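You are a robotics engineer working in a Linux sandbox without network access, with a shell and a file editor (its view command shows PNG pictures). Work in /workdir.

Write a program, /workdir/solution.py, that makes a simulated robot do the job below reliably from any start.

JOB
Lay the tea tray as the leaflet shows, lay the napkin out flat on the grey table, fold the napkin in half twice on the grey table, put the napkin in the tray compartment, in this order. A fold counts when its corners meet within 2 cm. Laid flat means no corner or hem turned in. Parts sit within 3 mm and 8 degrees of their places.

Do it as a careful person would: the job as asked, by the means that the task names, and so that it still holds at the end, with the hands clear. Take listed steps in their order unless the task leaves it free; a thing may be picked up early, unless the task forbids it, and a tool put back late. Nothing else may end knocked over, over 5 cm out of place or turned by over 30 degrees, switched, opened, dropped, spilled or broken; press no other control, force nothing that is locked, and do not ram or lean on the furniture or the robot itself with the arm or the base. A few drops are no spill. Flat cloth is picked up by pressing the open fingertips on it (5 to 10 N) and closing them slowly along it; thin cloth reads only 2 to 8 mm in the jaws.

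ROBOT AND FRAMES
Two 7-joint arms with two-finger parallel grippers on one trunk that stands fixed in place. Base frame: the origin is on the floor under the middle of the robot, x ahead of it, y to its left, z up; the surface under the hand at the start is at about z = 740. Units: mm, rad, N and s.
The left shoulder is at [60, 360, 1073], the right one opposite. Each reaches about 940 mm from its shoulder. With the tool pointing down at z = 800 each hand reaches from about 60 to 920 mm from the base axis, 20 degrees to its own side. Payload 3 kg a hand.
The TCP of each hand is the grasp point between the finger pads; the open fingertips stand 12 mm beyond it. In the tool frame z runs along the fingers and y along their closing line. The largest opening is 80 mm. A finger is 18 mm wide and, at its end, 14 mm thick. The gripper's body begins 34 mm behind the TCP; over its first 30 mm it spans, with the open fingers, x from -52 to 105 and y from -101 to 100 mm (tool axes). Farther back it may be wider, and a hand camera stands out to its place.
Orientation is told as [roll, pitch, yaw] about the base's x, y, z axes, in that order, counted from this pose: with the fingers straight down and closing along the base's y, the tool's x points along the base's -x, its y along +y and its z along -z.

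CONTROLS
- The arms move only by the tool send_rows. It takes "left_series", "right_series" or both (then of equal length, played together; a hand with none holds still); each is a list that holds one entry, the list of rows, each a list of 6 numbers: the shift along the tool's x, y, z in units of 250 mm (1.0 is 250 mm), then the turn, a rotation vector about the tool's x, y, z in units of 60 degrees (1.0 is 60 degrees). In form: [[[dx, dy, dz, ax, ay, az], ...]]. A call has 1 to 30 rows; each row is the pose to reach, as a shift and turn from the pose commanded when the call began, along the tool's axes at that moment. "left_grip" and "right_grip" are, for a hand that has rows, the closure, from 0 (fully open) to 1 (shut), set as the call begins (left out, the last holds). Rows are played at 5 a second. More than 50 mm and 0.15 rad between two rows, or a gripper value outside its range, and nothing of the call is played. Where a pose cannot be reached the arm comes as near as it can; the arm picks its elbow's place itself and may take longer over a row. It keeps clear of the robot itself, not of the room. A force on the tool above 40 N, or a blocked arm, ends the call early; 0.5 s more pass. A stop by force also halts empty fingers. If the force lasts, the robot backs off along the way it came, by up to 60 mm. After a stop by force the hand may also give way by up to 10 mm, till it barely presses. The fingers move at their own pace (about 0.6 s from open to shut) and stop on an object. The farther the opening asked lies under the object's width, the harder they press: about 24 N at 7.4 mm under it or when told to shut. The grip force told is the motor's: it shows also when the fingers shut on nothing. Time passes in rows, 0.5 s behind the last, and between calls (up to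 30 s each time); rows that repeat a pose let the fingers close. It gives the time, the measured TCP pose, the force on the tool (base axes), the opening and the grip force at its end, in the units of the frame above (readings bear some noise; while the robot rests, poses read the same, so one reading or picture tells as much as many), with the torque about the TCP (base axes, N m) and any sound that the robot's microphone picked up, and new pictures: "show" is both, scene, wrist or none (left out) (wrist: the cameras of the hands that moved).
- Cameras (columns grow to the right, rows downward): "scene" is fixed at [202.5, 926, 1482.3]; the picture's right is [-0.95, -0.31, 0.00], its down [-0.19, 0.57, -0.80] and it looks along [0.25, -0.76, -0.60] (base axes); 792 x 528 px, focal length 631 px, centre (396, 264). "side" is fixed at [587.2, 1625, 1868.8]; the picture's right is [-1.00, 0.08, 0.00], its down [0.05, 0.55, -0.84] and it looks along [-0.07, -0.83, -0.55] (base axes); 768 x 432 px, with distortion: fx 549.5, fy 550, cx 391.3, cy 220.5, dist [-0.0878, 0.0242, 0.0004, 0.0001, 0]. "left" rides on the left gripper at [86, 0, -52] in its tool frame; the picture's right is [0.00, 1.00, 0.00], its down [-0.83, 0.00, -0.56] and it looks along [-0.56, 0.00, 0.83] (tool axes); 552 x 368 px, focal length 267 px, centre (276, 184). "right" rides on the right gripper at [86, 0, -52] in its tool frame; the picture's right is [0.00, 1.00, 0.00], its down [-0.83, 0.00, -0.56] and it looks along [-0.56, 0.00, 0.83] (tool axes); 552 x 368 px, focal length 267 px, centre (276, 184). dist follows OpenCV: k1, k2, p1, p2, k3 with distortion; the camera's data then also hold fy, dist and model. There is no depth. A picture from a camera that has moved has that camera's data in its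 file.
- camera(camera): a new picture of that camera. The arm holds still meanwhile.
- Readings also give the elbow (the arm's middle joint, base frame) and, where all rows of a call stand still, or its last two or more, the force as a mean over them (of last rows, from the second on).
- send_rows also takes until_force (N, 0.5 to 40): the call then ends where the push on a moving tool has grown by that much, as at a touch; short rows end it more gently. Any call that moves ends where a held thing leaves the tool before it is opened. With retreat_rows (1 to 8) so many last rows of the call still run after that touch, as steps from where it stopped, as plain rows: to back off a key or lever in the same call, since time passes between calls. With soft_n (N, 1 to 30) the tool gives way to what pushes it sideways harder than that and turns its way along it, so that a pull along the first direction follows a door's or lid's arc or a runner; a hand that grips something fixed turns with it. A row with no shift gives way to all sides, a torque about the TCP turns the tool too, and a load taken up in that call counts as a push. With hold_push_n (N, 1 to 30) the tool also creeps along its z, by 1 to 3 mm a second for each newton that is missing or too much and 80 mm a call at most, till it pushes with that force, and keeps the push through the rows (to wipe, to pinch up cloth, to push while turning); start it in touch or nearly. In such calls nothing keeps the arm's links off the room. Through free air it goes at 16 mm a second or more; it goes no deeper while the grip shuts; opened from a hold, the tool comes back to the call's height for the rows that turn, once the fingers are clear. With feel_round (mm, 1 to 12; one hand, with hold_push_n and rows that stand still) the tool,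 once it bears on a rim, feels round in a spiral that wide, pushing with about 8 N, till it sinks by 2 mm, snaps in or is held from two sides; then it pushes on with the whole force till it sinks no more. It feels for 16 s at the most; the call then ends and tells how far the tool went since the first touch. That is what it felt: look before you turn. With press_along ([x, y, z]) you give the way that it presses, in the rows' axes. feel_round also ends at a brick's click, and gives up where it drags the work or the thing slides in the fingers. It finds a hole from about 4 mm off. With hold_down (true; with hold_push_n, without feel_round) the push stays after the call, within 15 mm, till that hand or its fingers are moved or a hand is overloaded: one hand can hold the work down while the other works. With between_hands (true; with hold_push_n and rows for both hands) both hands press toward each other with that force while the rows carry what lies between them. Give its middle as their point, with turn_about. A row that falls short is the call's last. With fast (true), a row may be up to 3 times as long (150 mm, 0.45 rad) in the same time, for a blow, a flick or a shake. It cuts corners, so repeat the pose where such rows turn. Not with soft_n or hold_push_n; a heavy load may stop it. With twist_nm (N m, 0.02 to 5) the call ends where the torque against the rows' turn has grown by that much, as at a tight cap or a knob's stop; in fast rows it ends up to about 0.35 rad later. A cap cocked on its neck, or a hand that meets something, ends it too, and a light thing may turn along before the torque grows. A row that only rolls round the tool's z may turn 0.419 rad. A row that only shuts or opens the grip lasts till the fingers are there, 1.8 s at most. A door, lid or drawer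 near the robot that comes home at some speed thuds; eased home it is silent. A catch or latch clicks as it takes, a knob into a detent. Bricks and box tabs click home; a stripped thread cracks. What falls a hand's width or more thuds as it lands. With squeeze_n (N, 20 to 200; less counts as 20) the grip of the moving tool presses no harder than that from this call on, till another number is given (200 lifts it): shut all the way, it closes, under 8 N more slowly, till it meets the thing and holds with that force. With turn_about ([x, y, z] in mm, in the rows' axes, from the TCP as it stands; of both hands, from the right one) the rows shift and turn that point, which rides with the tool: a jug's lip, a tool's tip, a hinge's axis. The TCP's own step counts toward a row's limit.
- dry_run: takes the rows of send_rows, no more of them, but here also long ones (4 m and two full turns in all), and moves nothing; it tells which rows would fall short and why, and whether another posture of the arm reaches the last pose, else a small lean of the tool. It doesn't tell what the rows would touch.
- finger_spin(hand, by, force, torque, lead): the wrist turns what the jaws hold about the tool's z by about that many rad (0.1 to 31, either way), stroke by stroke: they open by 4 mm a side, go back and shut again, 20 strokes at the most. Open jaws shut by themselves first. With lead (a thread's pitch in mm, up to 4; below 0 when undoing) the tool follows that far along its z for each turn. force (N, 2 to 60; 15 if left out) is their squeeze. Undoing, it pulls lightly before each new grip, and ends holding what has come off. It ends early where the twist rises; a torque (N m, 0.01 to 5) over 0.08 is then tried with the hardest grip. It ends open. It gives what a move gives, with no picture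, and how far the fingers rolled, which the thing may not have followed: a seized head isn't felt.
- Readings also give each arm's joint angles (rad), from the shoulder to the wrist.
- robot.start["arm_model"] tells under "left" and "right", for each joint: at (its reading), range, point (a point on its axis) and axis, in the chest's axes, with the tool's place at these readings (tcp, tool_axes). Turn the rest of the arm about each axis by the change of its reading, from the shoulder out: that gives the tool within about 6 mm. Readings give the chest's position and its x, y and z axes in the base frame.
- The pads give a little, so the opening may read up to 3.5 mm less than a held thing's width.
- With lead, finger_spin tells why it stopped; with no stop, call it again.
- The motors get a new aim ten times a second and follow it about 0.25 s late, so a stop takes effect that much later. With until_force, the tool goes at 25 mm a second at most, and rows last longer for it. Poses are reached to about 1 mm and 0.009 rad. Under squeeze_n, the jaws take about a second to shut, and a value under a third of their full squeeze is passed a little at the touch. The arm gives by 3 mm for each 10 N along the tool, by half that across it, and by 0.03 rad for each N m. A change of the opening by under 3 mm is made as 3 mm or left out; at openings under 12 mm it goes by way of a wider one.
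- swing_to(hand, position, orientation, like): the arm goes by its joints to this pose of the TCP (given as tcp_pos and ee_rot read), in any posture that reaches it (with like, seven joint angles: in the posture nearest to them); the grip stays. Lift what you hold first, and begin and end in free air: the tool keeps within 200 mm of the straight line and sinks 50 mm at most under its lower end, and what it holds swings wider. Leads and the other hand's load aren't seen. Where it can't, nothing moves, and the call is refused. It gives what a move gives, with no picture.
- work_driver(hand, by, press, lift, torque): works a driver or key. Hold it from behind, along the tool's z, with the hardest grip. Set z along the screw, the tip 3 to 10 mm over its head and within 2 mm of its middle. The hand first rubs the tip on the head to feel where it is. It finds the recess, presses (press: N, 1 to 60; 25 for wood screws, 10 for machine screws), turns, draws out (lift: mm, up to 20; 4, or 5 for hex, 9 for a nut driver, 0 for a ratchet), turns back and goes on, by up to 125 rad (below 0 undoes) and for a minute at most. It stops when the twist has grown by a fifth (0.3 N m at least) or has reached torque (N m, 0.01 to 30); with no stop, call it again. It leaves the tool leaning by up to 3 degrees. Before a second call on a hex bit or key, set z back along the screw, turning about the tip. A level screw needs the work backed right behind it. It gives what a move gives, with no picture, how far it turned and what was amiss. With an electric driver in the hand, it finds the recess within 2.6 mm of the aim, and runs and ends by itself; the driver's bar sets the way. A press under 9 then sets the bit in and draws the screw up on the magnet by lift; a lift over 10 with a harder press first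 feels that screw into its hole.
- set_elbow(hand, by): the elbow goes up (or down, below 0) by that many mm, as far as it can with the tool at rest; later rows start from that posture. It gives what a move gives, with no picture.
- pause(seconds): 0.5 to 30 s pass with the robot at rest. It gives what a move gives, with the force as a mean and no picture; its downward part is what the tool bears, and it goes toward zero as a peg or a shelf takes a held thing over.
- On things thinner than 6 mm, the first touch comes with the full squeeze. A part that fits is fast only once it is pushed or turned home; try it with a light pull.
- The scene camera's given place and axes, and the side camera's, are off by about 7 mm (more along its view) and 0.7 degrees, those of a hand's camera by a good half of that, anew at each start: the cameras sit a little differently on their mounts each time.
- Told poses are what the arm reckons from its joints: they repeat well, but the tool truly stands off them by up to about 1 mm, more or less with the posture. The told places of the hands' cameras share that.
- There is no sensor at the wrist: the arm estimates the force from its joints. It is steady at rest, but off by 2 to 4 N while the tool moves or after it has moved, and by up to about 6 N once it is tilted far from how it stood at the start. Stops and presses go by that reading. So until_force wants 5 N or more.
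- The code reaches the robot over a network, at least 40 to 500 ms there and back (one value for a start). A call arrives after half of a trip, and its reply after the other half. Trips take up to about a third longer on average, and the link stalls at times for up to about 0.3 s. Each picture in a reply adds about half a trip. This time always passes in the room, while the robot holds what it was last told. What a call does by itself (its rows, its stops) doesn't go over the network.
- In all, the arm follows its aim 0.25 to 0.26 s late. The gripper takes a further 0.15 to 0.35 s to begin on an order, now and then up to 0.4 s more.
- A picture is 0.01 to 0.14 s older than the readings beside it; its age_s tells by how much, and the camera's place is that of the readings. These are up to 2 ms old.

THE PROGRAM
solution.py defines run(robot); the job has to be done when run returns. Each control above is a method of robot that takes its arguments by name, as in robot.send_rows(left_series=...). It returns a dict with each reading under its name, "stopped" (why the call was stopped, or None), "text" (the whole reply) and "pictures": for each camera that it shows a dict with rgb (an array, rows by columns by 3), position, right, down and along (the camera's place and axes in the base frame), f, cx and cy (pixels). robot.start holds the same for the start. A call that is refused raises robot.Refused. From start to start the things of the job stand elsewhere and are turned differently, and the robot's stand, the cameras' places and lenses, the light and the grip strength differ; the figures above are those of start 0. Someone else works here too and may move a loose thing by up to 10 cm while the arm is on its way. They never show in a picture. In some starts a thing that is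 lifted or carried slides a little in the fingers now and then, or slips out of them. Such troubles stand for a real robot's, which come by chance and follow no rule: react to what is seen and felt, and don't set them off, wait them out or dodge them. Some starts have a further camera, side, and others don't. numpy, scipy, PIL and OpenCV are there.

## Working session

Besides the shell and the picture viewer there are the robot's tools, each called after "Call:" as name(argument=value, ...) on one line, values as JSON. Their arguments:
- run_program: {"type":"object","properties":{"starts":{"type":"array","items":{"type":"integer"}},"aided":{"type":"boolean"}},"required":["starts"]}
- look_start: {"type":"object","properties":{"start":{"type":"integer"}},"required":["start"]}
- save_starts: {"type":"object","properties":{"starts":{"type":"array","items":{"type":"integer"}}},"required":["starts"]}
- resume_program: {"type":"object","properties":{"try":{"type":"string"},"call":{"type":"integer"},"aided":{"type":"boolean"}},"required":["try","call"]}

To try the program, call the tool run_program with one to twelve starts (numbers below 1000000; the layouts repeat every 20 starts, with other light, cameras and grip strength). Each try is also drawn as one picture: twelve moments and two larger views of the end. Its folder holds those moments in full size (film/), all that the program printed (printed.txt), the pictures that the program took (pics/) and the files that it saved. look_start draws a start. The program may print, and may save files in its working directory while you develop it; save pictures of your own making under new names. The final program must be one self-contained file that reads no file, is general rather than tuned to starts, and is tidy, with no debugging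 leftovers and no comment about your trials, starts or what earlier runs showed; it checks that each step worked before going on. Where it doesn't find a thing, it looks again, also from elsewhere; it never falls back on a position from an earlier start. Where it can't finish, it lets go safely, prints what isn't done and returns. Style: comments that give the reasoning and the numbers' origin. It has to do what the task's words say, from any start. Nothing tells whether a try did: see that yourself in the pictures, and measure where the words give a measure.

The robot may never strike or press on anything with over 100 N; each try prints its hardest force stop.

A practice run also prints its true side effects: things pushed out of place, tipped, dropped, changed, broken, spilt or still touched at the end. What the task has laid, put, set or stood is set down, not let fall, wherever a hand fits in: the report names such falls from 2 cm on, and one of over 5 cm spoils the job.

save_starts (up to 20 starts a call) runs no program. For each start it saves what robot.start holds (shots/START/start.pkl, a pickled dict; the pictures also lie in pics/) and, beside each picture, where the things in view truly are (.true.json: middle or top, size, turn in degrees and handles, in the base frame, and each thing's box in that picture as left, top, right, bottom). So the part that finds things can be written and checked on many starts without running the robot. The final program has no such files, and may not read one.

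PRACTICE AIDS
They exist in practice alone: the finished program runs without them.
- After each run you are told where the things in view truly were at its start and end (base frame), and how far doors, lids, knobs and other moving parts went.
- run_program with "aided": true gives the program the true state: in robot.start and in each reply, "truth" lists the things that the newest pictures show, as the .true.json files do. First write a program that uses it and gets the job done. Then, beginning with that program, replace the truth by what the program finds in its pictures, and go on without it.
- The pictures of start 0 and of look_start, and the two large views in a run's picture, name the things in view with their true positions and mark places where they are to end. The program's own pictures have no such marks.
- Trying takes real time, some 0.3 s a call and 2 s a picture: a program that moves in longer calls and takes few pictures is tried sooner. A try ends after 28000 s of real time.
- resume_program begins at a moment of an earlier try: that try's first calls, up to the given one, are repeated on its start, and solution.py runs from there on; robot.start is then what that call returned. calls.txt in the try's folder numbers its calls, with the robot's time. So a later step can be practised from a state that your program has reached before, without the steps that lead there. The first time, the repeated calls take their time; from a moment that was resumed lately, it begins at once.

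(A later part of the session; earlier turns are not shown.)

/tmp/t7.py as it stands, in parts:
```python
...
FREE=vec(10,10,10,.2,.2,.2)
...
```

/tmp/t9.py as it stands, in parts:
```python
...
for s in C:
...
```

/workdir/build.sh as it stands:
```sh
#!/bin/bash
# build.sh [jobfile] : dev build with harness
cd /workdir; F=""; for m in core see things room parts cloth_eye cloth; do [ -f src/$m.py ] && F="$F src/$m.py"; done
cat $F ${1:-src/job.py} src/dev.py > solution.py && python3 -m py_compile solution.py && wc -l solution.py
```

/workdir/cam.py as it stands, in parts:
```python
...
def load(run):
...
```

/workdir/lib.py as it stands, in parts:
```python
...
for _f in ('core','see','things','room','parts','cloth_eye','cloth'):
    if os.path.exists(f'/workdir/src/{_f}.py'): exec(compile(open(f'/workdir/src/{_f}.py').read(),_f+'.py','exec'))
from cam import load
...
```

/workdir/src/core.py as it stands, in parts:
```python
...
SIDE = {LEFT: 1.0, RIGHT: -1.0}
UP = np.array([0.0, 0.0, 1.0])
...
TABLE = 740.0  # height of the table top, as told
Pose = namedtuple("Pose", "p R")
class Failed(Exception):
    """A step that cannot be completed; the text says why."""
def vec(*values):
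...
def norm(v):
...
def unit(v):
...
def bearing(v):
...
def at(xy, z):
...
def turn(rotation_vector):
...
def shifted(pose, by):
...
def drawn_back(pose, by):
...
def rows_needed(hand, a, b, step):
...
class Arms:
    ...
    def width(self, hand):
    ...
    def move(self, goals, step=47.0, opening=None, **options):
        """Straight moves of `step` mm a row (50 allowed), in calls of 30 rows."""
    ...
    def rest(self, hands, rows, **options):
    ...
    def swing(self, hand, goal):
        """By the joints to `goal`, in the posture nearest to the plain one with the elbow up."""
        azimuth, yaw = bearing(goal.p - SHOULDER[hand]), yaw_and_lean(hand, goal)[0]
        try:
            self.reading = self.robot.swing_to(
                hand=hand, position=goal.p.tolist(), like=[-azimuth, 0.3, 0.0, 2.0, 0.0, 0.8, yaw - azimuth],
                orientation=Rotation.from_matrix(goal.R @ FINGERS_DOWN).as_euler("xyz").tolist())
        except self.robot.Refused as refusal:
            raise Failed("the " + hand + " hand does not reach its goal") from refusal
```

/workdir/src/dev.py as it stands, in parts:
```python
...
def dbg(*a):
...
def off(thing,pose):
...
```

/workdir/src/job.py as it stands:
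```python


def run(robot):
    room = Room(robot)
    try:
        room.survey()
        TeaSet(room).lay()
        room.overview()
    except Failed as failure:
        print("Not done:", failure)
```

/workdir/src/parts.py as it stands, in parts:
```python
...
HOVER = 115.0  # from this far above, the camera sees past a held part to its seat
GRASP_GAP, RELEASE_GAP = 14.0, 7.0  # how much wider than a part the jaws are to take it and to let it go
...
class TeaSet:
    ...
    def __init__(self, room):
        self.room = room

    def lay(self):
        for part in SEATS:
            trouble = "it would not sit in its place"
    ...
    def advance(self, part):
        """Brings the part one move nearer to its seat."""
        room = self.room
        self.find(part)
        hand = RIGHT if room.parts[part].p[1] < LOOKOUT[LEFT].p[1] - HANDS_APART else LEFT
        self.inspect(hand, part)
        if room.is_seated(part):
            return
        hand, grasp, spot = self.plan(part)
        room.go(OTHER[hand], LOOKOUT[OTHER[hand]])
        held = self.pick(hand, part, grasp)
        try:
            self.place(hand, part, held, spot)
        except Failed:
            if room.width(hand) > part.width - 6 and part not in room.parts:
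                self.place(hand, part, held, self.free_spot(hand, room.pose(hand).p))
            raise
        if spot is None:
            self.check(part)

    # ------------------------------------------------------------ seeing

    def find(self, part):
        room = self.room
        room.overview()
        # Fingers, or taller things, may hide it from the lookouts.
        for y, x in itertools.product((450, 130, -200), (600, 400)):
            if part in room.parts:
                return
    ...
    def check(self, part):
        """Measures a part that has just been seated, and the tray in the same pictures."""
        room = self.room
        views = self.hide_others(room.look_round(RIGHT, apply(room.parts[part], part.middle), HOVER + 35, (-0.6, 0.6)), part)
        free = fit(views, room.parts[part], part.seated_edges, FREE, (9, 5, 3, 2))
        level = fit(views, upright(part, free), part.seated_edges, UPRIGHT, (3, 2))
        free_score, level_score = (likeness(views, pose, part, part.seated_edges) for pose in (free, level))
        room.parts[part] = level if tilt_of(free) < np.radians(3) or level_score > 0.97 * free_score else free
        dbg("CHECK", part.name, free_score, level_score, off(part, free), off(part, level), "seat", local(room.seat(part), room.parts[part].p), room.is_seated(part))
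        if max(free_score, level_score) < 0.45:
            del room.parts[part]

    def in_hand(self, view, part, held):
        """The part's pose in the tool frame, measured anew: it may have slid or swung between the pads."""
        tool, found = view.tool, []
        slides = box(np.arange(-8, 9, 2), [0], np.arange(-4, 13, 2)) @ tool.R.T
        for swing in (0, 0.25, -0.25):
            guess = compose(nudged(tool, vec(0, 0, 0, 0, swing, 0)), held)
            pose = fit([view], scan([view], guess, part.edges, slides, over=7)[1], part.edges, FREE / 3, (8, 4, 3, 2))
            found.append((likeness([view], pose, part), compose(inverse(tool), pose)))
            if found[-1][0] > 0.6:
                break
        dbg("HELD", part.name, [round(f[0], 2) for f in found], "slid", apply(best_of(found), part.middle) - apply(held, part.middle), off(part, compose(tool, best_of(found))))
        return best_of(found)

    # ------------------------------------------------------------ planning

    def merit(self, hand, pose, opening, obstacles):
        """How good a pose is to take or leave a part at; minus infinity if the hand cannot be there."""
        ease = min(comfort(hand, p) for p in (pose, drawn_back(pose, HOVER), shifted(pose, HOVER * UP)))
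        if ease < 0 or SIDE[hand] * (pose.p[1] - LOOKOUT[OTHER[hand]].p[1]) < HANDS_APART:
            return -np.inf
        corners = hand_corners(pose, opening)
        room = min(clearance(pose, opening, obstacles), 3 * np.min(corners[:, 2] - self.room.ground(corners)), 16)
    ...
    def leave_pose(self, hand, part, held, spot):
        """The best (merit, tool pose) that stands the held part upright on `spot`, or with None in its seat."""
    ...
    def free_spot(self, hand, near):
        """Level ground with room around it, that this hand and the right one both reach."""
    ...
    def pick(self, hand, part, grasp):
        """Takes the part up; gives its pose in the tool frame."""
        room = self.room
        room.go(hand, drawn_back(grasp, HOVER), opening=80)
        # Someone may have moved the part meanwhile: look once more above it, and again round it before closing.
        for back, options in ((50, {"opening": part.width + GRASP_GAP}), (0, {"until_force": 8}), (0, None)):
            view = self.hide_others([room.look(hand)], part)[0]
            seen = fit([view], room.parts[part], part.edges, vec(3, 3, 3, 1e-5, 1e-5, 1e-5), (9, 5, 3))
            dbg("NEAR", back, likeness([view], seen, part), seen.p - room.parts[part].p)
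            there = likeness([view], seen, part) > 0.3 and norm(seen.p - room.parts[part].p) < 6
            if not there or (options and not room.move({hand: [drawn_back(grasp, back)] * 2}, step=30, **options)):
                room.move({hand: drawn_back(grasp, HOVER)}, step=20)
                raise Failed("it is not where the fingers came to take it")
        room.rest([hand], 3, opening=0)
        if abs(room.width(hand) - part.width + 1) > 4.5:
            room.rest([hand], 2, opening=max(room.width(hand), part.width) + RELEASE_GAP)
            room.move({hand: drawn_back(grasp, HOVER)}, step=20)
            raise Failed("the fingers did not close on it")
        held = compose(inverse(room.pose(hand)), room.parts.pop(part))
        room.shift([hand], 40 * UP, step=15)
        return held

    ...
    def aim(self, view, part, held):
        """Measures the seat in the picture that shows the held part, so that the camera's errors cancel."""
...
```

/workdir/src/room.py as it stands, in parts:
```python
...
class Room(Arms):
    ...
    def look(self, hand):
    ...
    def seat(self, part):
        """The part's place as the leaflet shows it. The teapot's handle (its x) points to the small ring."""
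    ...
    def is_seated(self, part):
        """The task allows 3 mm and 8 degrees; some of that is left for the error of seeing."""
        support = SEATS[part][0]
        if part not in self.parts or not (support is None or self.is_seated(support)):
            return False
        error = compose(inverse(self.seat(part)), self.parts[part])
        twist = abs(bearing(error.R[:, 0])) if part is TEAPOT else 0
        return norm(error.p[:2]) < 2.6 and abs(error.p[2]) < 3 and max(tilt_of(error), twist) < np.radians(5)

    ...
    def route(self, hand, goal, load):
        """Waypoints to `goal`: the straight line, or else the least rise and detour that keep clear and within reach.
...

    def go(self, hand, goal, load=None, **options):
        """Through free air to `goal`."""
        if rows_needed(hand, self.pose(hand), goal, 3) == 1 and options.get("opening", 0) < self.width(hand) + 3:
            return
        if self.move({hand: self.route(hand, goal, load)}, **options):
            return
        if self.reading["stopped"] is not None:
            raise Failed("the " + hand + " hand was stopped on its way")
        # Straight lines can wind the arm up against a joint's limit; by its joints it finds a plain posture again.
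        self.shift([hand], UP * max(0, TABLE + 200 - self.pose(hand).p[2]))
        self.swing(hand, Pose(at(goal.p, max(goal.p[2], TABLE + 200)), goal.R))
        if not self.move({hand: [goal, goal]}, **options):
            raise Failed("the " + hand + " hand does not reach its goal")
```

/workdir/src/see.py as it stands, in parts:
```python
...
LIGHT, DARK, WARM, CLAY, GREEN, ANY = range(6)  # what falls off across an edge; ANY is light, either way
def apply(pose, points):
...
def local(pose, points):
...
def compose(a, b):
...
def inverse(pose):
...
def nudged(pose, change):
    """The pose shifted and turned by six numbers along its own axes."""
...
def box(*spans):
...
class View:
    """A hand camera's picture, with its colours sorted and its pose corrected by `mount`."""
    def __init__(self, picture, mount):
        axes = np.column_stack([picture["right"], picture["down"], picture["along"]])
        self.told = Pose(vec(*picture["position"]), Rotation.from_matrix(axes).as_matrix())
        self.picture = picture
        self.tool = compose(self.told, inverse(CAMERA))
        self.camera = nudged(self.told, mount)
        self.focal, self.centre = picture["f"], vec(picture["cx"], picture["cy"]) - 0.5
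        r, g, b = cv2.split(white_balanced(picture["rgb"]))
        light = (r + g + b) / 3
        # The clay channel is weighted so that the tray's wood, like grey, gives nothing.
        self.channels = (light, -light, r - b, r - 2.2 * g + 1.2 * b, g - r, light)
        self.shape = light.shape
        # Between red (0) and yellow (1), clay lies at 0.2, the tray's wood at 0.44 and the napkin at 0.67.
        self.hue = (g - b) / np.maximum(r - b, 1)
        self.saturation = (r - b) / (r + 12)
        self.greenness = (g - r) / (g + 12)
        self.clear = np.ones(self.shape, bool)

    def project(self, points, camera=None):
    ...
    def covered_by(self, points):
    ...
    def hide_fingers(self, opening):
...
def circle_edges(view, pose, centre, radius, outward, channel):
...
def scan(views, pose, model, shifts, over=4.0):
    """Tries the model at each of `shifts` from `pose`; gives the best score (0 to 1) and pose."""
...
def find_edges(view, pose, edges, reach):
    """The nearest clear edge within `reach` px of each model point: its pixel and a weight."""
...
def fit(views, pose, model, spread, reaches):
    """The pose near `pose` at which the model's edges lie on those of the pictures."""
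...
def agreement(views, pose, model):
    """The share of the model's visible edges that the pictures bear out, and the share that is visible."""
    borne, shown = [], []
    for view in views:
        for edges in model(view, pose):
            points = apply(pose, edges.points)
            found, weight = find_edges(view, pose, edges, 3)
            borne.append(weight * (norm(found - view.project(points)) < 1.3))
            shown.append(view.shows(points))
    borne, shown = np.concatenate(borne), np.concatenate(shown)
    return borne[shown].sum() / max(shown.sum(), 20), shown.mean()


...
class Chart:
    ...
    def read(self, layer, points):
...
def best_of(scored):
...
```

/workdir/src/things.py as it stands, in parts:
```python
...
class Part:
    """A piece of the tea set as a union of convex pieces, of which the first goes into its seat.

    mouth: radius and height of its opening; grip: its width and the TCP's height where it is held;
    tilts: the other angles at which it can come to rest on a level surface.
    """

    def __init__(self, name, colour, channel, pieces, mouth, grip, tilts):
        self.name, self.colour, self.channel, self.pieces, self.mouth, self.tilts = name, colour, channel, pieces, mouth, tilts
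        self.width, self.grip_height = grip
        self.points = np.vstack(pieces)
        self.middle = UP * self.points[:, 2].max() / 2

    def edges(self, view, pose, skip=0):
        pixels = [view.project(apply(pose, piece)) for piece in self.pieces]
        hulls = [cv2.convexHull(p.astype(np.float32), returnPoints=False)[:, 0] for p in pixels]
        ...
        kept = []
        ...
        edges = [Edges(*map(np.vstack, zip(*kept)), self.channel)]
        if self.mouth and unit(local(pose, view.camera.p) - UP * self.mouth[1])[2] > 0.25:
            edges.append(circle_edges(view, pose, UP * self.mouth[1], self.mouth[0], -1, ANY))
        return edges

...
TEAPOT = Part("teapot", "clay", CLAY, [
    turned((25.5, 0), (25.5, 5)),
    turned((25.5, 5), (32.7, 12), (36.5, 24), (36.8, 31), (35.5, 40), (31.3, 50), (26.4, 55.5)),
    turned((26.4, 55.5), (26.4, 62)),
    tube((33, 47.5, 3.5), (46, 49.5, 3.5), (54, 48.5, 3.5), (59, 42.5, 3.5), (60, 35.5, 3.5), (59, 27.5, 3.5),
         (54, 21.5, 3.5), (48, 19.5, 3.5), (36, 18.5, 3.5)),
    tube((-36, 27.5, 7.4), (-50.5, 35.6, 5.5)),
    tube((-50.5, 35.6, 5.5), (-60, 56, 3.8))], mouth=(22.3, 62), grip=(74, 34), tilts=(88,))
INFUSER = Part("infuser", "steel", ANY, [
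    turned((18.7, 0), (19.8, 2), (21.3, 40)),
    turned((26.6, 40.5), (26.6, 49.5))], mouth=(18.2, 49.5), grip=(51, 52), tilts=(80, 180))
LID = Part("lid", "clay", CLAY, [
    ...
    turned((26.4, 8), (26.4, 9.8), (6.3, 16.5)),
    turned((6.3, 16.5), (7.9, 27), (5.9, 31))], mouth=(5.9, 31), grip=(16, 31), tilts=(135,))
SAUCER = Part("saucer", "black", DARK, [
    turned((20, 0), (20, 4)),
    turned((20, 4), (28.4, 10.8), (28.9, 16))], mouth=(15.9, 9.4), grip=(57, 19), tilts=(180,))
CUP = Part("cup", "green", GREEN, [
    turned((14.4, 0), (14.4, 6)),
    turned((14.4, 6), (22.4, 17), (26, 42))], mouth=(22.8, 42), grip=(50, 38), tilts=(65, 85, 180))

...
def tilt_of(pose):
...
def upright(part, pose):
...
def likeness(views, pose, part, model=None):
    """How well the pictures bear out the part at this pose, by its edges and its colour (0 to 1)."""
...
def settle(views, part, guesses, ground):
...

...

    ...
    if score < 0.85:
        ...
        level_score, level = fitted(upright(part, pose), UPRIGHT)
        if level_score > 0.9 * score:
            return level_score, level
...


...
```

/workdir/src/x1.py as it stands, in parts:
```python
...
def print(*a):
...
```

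View /workdir/v/a.jpg

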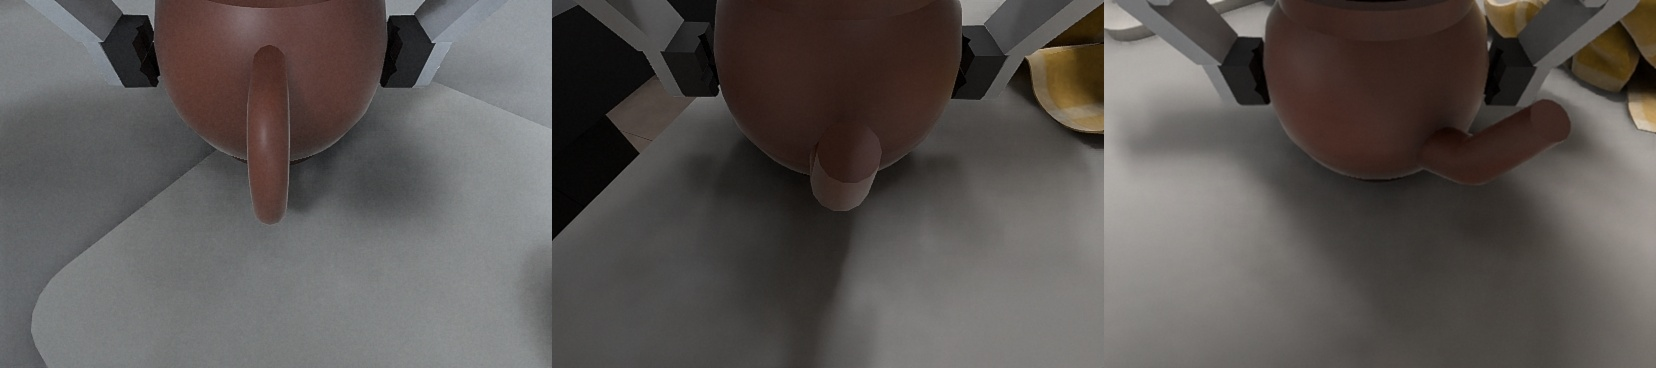

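```bash
cd /workdir && cat > ed.py <<'EOF'
def ed(f,*pairs):
    p='/workdir/src/'+f+'.py'; s=open(p).read()
    for a,b in zip(pairs[::2],pairs[1::2]):
        if isinstance(a,tuple):
            i=s.index(a[0]); j=s.index(a[1],i) if a[1] else len(s); s=s[:i]+b+s[j:]
        else:
            assert s.count(a)==1,(s.count(a),a); s=s.replace(a,b)
    open(p,'w').write(s)
EOF
python3 - <<'EOF'
from ed import ed
ed('see','''            found, weight = find_edges(view, pose, edges, 3)
            borne.append(weight * (norm(found - view.project(points)) < 1.3))''','''            slack = 0.9 + 0.5 * view.focal / norm(pose.p - view.camera.p)  # about a pixel, and half a mm
            found, weight = find_edges(view, pose, edges, round(slack) + 2)
            borne.append(weight * (norm(found - view.project(points)) < slack))''',
'''        self.channels = (light, -light, r - b, r - 2.2 * g + 1.2 * b, g - r, light)''','''        # Colour comes out about half as sharp as light, hence the doubling.
        self.channels = (light, -light, 2 * (r - b), 2 * (r - 2.2 * g + 1.2 * b), 2 * (g - r), light)''')
ed('core','like=[-azimuth, 0.3, 0.0, 2.0, 0.0, 0.8, yaw - azimuth],','\n                like=[-SIDE[hand] * azimuth, 0.3, 0.0, 2.0, 0.0, 0.8, SIDE[hand] * (yaw - azimuth)],',
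'position=goal.p.tolist(), \n','position=goal.p.tolist(),\n',
'''        except self.robot.Refused as refusal:
            raise Failed("the " + hand + " hand does not reach its goal") from refusal
''','''        except self.robot.Refused:
            return False
        return self.reading["stopped"] is None
''')
ed('things','''            edges.append(circle_edges(view, pose, UP * self.mouth[1], self.mouth[0], -1, ANY))''','''XX''',
'''        if self.mouth and unit(local(pose, view.camera.p) - UP * self.mouth[1])[2] > 0.25:
XX
        return edges''','''        return edges + [circle_edges(view, pose, z * UP, radius, -1, ANY)
                        for radius, z in self.rims if unit(local(pose, view.camera.p) - z * UP)[2] > 0.25]''',
'mouth: radius and height of its opening;','rims: radius and height of circles that show from above;',
'pieces, mouth, grip, tilts):','pieces, rims, grip, tilts):','self.mouth, self.tilts = name, colour, channel, pieces, mouth, tilts','self.rims, self.tilts = name, colour, channel, pieces, rims, tilts',
'mouth=(22.3, 62)','rims=[(22.3, 62)]','mouth=(18.2, 49.5)','rims=[(18.2, 49.5), (26.6, 49.5)]','grip=(51, 52)','grip=(51, 54)','mouth=(5.9, 31)','rims=[(5.9, 31)]','mouth=(15.9, 9.4)','rims=[(15.9, 9.4)]','mouth=(22.8, 42)','rims=[(22.8, 42)]',
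'''        if level_score > 0.9 * score:''','''        if level_score > (0.9 if len(views) > 1 else 0.8) * score:''')
ed('room',('    def go(self',None),'''    def go(self, hand, goal, load=None, opening=None):
        """Through free air to `goal`."""
        def raised(pose):
            return Pose(at(pose.p, max(pose.p[2], TABLE + 150)), pose.R)  # above the lidded teapot

        # Straight lines wind the arm up little by little, till its elbow is at the wall or a joint at its
        # limit. So long ways with an empty hand go by the joints, and end in the plain posture.
        for by_joints in (load is None and norm((goal.p - self.pose(hand).p)[:2]) > 120, True):
            if by_joints:
                if raised(self.pose(hand)).p[2] > self.pose(hand).p[2] + 5:
                    self.move({hand: raised(self.pose(hand))}, opening=opening)
                self.swing(hand, raised(goal))
            if rows_needed(hand, self.pose(hand), goal, 3) == 1 and (opening or 0) < self.width(hand) + 3:
                return
            if self.move({hand: self.route(hand, goal, load)}, step=47 if load is None else 35, opening=opening):
                return
            if "left the tool" in (self.reading["stopped"] or ""):
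                raise Failed("it slipped out of the fingers")
        raise Failed(f"the {hand} hand does not get to its goal")
''',
'''        error = compose(inverse(self.seat(part)), self.parts[part])
        twist = abs(bearing(error.R[:, 0])) if part is TEAPOT else 0
        return norm(error.p[:2]) < 2.6 and abs(error.p[2]) < 3 and max(tilt_of(error), twist) < np.radians(5)''',
'''        error = compose(inverse(self.seat(part)), self.parts[part])
        shift, twist = apply(error, part.middle) - part.middle, abs(bearing(error.R[:, 0])) * (part is TEAPOT)
        return norm(shift[:2]) < 2.6 and abs(shift[2]) < 3 and max(tilt_of(error), twist) < np.radians(5)''')
ed('parts','''        self.room = room

''','''        self.room = room
        self.holding = None  # hand, part, and the part's pose in the tool frame

''',
'''        room = self.room
        self.find(part)
''','''        room = self.room
        self.put_aside()
        self.find(part)
''',
('        held = self.pick(hand','    # ------------------------------------------------------------ seeing'),'''        self.pick(hand, part, grasp)
        self.place(spot)
        if spot is None:
            self.check(part)

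    def still_held(self):
        if self.holding and self.room.width(self.holding[0]) < self.holding[1].width - 6:
            self.holding = None
        return self.holding

    def put_aside(self):
        """Stands a part that is still in a hand on the table."""
        if self.still_held():
            hand = self.holding[0]
            self.place(self.free_spot(hand, self.room.pose(hand).p))

''',
'level if tilt_of(free) < np.radians(3) or level_score > 0.97 * free_score else free','level if level_score > 0.85 * free_score else free',
('    def in_hand','    # ------------------------------------------------------------ planning'),'''    def in_hand(self):
        """Measures the held part anew, as it may have slid or swung between the pads; gives the view and its pose in the tool."""
        if not self.still_held():
            raise Failed("it slipped out of the fingers")
        hand, part, held = self.holding
        view, found = self.room.look(hand), []
        slides = box(np.arange(-8, 9, 2), [0], np.arange(-4, 13, 2)) @ view.tool.R.T
        for swing in (None, 0, 0.2, -0.2, 0.45, -0.45):
            guess = compose(nudged(view.tool, vec(0, 0, 0, 0, swing or 0, 0)), held)
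            if swing is not None:
                guess = scan([view], guess, part.edges, slides, over=7)[1]
            pose = fit([view], guess, part.edges, FREE / 3, (8, 4, 3, 2))
            found.append((likeness([view], pose, part), compose(inverse(view.tool), pose)))
            if found[-1][0] > 0.65:
                break
        dbg("HELD", part.name, vec(*map(first, found)) * 100, "slid", apply(best_of(found), part.middle) - apply(held, part.middle), off(part, compose(view.tool, best_of(found))))
        self.holding = hand, part, best_of(found)
        return view, best_of(found)

''',
'"""Takes the part up; gives its pose in the tool frame."""\n        ','',
('        held = compose(inverse(room.pose(hand)), room.parts.pop','    def aim'),'''        self.holding = hand, part, compose(inverse(room.pose(hand)), room.parts.pop(part))
        room.shift([hand], 40 * UP, step=15)

    def place(self, spot):
        """Stands the held part on `spot`, or with None in its seat."""
        room, (hand, part, _) = self.room, self.holding
        held = self.in_hand()[1]
        merit, goal = self.leave_pose(hand, part, held, spot)
        if merit == -np.inf and spot is None:
            raise Failed("it has shifted too far in the fingers")
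        room.go(hand, shifted(goal, (HOVER if spot is None else 40) * UP), load=apply(held, part.points))
        view, held = self.in_hand()
        if spot is None:
            self.aim(view, part, held)
        place = room.seat(part) if spot is None else Pose(spot, np.eye(3))
        if part is not TEAPOT or spot is not None:
            place = Pose(place.p, upright(part, compose(view.tool, held)).R)
        goal = compose(place, inverse(held))
        # Stop just above the seat's rim, so that the last move is short and hence exact.
        entry = shifted(goal, (12 + (part.pieces[0][:, 2].max() if spot is None else 0)) * UP)
        room.move({hand: [entry] * 2}, step=25)
        room.move({hand: shifted(goal, -6 * UP)}, step=2.5, until_force=6)
        standing = compose(room.pose(hand), held)
        dbg("DOWN", part.name, standing.p - place.p, "merit", merit)
        if spot is None and standing.p[2] > place.p[2] + 5.5:
            room.move({hand: shifted(entry, 20 * UP)}, step=15)
            raise Failed("it does not go into its seat")
        room.rest([hand], 2, opening=part.width + RELEASE_GAP)
        self.holding, room.parts[part] = None, standing
        room.move({hand: [drawn_back(room.pose(hand), back) for back in (10, 30, 75)]}, step=25)

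''')
EOF
cat > /tmp/e.py <<'EOF'
import sys; sys.path.insert(0,'/tmp')
from t7 import *
for n,c,p,r in load('024_start2'):
    if n.split()[0] in('#69','#67'):
        v=View(p,vec(2,.8,5.9,-.1/57,-.3/57,-.6/57)).hide_fingers(80); P=Pose(vec(354,12,740),turn(np.radians(110.5)*UP))
        for F in (vec(3,3,3,1e-5,1e-5,1e-5),FREE/3):
            Q=fit([v],P,TEAPOT.edges,F,(9,5,3)); print(Q.p,agreement([v],Q,TEAPOT.edges),likeness([v],Q,TEAPOT))
        a=v.covered_by(apply(P,TEAPOT.pieces[1])); print(np.percentile(v.hue[a],[10,50,90]),np.percentile(v.saturation[a],[10,50,90]))
EOF
python3 /tmp/e.py; python3 /tmp/t9.py | sed 's/ [0-9.]*s |/|/g'
cat > lg.sh <<'EOF'
#!/bin/bash
# lg.sh RUN_startN [grep pattern]
grep -v '^  #\|   spot' /workdir/runs/$1/out.txt | sed 's/array//g; s/np.float64//g; s/  */ /g; s/\(\.[0-9][0-9]\)[0-9]*/\1/g; s/\[ /[/g' | grep -E "${2:-.}" | cut -c1-${3:-190}
EOF
chmod +x lg.sh; ./build.sh
```

```text
[353.7   11.45 740.17] (np.float64(0.9097287076190838), np.float64(1.0)) 0.9097287076190838
[353.67  11.14 740.24] (np.float64(0.9015142940780492), np.float64(1.0)) 0.9015142940780492
[0.11 0.2  0.26] [0.17 0.35 0.41]
[353.9   11.15 740.12] (np.float64(0.4239898349927819), np.float64(0.3709677419354839)) 0.4239898349927819
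[354.72  11.39 740.68] (np.float64(0.5051097869873047), np.float64(0.3870967741935484)) 0.5051097869873047
[0.17 0.2  0.26] [0.28 0.35 0.39]
0 tea 0.88 e1.9 t0/0| cup 0.92 e1.1 t0/0| lid 1.00 e1.1 t0/0| sau 0.81 e0.8 t-1/18| inf 0.65 e1.4 t0/0| 
1 tea 0.98 e1.3 t0/0| cup 0.95 e1.7 t0/0| lid 0.99 e2.2 t0/0| sau 0.85 e2.0 t0/20| inf 0.84 e1.9 t0/0| 
2 tea 0.97 e1.5 t0/0| cup 0.92 e1.3 t0/0| lid 0.99 e1.9 t0/0| sau 0.94 e1.4 t0/0| inf 0.83 e1.4 t0/0| 
3 tea 0.97 e1.0 t0/0| cup 0.93 e1.1 t0/0| lid 0.87 e1.3 t1/26| sau 0.95 e1.4 t0/0| inf 0.86 e1.1 t0/0| 
4 tea 0.97 e1.3 t0/0| cup 0.90 e1.8 t0/0| lid 0.95 e2.2 t0/0| sau 0.85 e1.7 t0/0| inf 0.87 e1.7 t0/0| 
5 tea 0.95 e2.0 t0/0| cup 0.96 e2.0 t0/0| lid 0.99 e1.5 t0/0| sau 0.81 e2.1 t0/23| inf 0.91 e1.1 t0/0| 
7 tea 0.96 e1.8 t0/0| cup 0.93 e1.8 t0/0| lid 0.94 e2.4 t0/0| sau 0.89 e2.4 t0/0| inf 0.77 e2.0 t0/0| 
11 tea 0.89 e2.5 t1/17| cup 0.92 e1.5 t0/0| lid 0.93 e2.0 t1/24| sau 0.95 e0.9 t0/0| inf 0.77 e2.7 t0/0| 
12 tea 0.99 e2.9 t0/0| cup 0.95 e2.6 t1/65| lid 0.96 e2.8 t0/0| sau 0.99 e2.9 t0/0| inf 0.87 e2.9 t1/80| 
13 tea 0.98 e1.7 t0/14| cup 1.00 e1.5 t-0/65| lid 0.97 e1.4 t-0/25| sau 0.92 e1.4 t0/0| inf 0.92 e3.5 t0/0| 
14 tea 0.98 e2.2 t0/13| cup 0.89 e2.5 t0/67| lid 0.92 e2.5 t0/0| sau 0.90 e1.9 t0/0| inf 0.76 e2.0 t0/0| 
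16 tea 0.99 e1.2 t0/0| cup 0.95 e1.7 t0/0| lid 0.97 e1.6 t0/0| sau 0.85 e1.7 t0/16| inf 0.75 e1.9 t2/80| 
1319 solution.py
```

```bash
cd /workdir; wc -l src/*.py; cat build.sh; cat src/core.py
```

```text
  203 src/core.py
   58 src/dev.py
   10 src/job.py
  254 src/parts.py
  243 src/room.py
  320 src/see.py
  231 src/things.py
   23 src/x0.py
   84 src/x1.py
   39 src/xl.py
 1465 total
#!/bin/bash
# build.sh [jobfile] : dev build with harness
cd /workdir; F=""; for m in core see things room parts cloth_eye cloth; do [ -f src/$m.py ] && F="$F src/$m.py"; done
cat $F ${1:-src/job.py} src/dev.py > solution.py && python3 -m py_compile solution.py && wc -l solution.py
import itertools
from collections import namedtuple

import cv2
import numpy as np
from scipy import ndimage
from scipy.optimize import least_squares
from scipy.spatial import cKDTree
from scipy.spatial.transform import Rotation

# ---------------------------------------------------------------- geometry

LEFT, RIGHT = HANDS = ("left", "right")
OTHER = {LEFT: RIGHT, RIGHT: LEFT}
SIDE = {LEFT: 1.0, RIGHT: -1.0}
UP = np.array([0.0, 0.0, 1.0])
FINGERS_DOWN = np.diag([-1.0, 1.0, -1.0])  # tool axes at roll = pitch = yaw = 0
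TABLE = 740.0  # height of the table top, as told
Pose = namedtuple("Pose", "p R")


class Failed(Exception):
    """A step that cannot be completed; the text says why."""


def vec(*values):
    return np.array(values, float)


def norm(v):
    return np.linalg.norm(v, axis=-1)


def unit(v):
    return v / np.maximum(norm(v), 1e-9)[..., None]


def wrap(angle):
    return (angle + np.pi) % (2 * np.pi) - np.pi


def heading(angle):
    return np.stack([np.cos(angle), np.sin(angle)], -1)


def bearing(v):
    return np.arctan2(v[..., 1], v[..., 0])


def across(v):
    """The level vector v turned a quarter turn to its left."""
    return np.stack([-v[..., 1], v[..., 0]], -1)


def at(xy, z):
    xy = np.asarray(xy, float)[..., :2]
    return np.concatenate([xy, np.broadcast_to(z, xy.shape[:-1])[..., None]], -1)


def turn(rotation_vector):
    return Rotation.from_rotvec(rotation_vector).as_matrix()


def tipped(lean):
    """Rotation that tips the vertical toward `lean`, by the length of `lean` in rad."""
    return turn([-lean[1], lean[0], 0.0])


def lean_of(axis):
    return unit(axis[:2]) * np.arccos(np.clip(axis[2], -1, 1))


def attitude(yaw, lean=(0.0, 0.0)):
    """Tool axes: fingers down, turned by `yaw`, then the wrist tipped toward `lean`."""
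    return tipped(lean) @ turn(yaw * UP) @ FINGERS_DOWN


def shifted(pose, by):
    return Pose(pose.p + by, pose.R)


def drawn_back(pose, by):
    return shifted(pose, -by * pose.R[:, 2])


# ---------------------------------------------------------------- arms

SHOULDER = {hand: vec(60, 360 * SIDE[hand], 1073) for hand in HANDS}
# From arm_model: the wrist lies 207 mm behind the TCP, and the last joint turns
# 2.86 rad either way from a middle that is 0.785 rad inward of the arm's bearing.
WRIST_BACK, YAW_SPAN, YAW_MIDDLE = 207.0, 2.86, 0.785
TIP = 12.0  # fingertips beyond the TCP


def yaw_and_lean(hand, pose):
    """Inverse of attitude(), with the yaw unwrapped into the last joint's range.

    Also gives how far that yaw is from the middle of the range.
    """
    lean = lean_of(-pose.R[:, 2])
    yaw = bearing((tipped(lean).T @ pose.R @ FINGERS_DOWN)[:, 0])
    wrist = pose.p - WRIST_BACK * pose.R[:, 2]
    middle = bearing(wrist - SHOULDER[hand]) - SIDE[hand] * YAW_MIDDLE
    return middle + wrap(yaw - middle), lean, abs(wrap(yaw - middle))


def comfort(hand, pose):
    """How far within the arm's reach a pose is: below 0 it is out of reach, from 1 on easy.

    From arm_model: upper arm 327 mm, forearm 393 mm and bent by 0.21 rad, wrist offset 88 mm.
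    The elbow lets the wrist be 213 to 719 mm from the shoulder, and the wrist bends back 0.58 rad.
    """
    z, out = pose.R[:, 2], pose.p - WRIST_BACK * pose.R[:, 2] - SHOULDER[hand]
    radial = unit(at(out, 0))
    wrist = out - 88 * unit(radial - (radial @ z) * z)
    span = np.clip(norm(wrist), 100, 719)
    forearm = np.arccos((span ** 2 + 393 ** 2 - 327 ** 2) / (2 * 393 * span)) - np.arcsin(unit(wrist)[2]) + 0.21
    bend = np.arctan2(-z[2], radial @ z) - forearm
    return min((span - 225) / 60, (700 - span) / 60, (bend + 0.45) / 0.3, (YAW_SPAN - 0.2 - yaw_and_lean(hand, pose)[2]) / 0.6, 1)


def between(hand, a, b, shares):
    """Poses part of the way from a to b, turning the way round that the last joint allows."""
    (yaw_a, lean_a, _), (yaw_b, lean_b, _) = yaw_and_lean(hand, a), yaw_and_lean(hand, b)
    return [Pose(a.p + s * (b.p - a.p), attitude(yaw_a + s * (yaw_b - yaw_a), lean_a + s * (lean_b - lean_a)))
            for s in shares]


def rows_needed(hand, a, b, step):
    (yaw_a, lean_a, _), (yaw_b, lean_b, _) = yaw_and_lean(hand, a), yaw_and_lean(hand, b)
    angle = np.hypot(abs(yaw_b - yaw_a) + 0.4 * norm(lean_b - lean_a), norm(lean_b - lean_a))
    return int(max(norm(b.p - a.p) / step, angle / 0.14)) + 1  # a row may turn 0.15 rad


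class Arms:
    """Moves the two hands through poses given in the base frame."""

    def __init__(self, robot):
        self.robot = robot
        self.reading = robot.start

    def pose(self, hand):
        R = Rotation.from_euler("xyz", self.reading[hand + "_ee_rot"]).as_matrix() @ FINGERS_DOWN
        return Pose(vec(*self.reading[hand + "_tcp_pos"]), R)

    def width(self, hand):
        return self.reading[hand + "_width"]

    def force(self, hand):
        return vec(*self.reading.get(hand + "_mean force", self.reading[hand + "_force"]))

    def series(self, paths):
        arguments = {}
        for hand, path in paths.items():
            now = self.pose(hand)
            arguments[hand + "_series"] = [[
                [*(now.R.T @ (pose.p - now.p) / 250),
                 *(Rotation.from_matrix(now.R.T @ pose.R).as_rotvec() / (np.pi / 3))] for pose in path]]
        return arguments

    def play(self, paths, opening=None, **options):
        """One call of send_rows. True if it was neither stopped nor fell short."""
        arguments = self.series(paths)
        if opening is not None:
            arguments.update({hand + "_grip": float(np.clip(1 - opening / 80, 0, 1)) for hand in paths})
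        self.reading = self.robot.send_rows(**arguments, **options)
        return self.reading["stopped"] is None and not any("out of reach" in key for key in self.reading)

    def trace(self, goals, step):
        """Rows through each hand's waypoints; the hands pass their waypoints together."""
        goals = {hand: [goal] if isinstance(goal, Pose) else list(goal) for hand, goal in goals.items()}
        paths = {hand: [self.pose(hand)] for hand in goals}
        for leg in zip(*goals.values()):
            count = max(rows_needed(hand, paths[hand][-1], goal, step) for hand, goal in zip(goals, leg))
            for hand, goal in zip(goals, leg):
                paths[hand] += between(hand, paths[hand][-1], goal, np.arange(1, count + 1) / count)
        return {hand: path[1:] for hand, path in paths.items()}

    def move(self, goals, step=47.0, opening=None, **options):
        """Straight moves of `step` mm a row (50 allowed), in calls of 30 rows."""
        paths = self.trace(goals, step)
        for start in range(0, len(next(iter(paths.values()))), 30):
            if not self.play({hand: path[start:start + 30] for hand, path in paths.items()}, opening, **options):
                return False
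        return True

    def shift(self, hands, by, **options):
        return self.move({hand: shifted(self.pose(hand), by) for hand in hands}, **options)

    def rest(self, hands, rows, **options):
        return self.play({hand: [self.pose(hand)] * rows for hand in hands}, **options)

    def swing(self, hand, goal):
        """By the joints to `goal`, in the posture nearest to the plain one with the elbow up."""
        azimuth, yaw = bearing(goal.p - SHOULDER[hand]), yaw_and_lean(hand, goal)[0]
        try:
            self.reading = self.robot.swing_to(
                hand=hand, position=goal.p.tolist(),
                like=[-SIDE[hand] * azimuth, 0.3, 0.0, 2.0, 0.0, 0.8, SIDE[hand] * (yaw - azimuth)],
                orientation=Rotation.from_matrix(goal.R @ FINGERS_DOWN).as_euler("xyz").tolist())
        except self.robot.Refused:
            return False
        return self.reading["stopped"] is None
```

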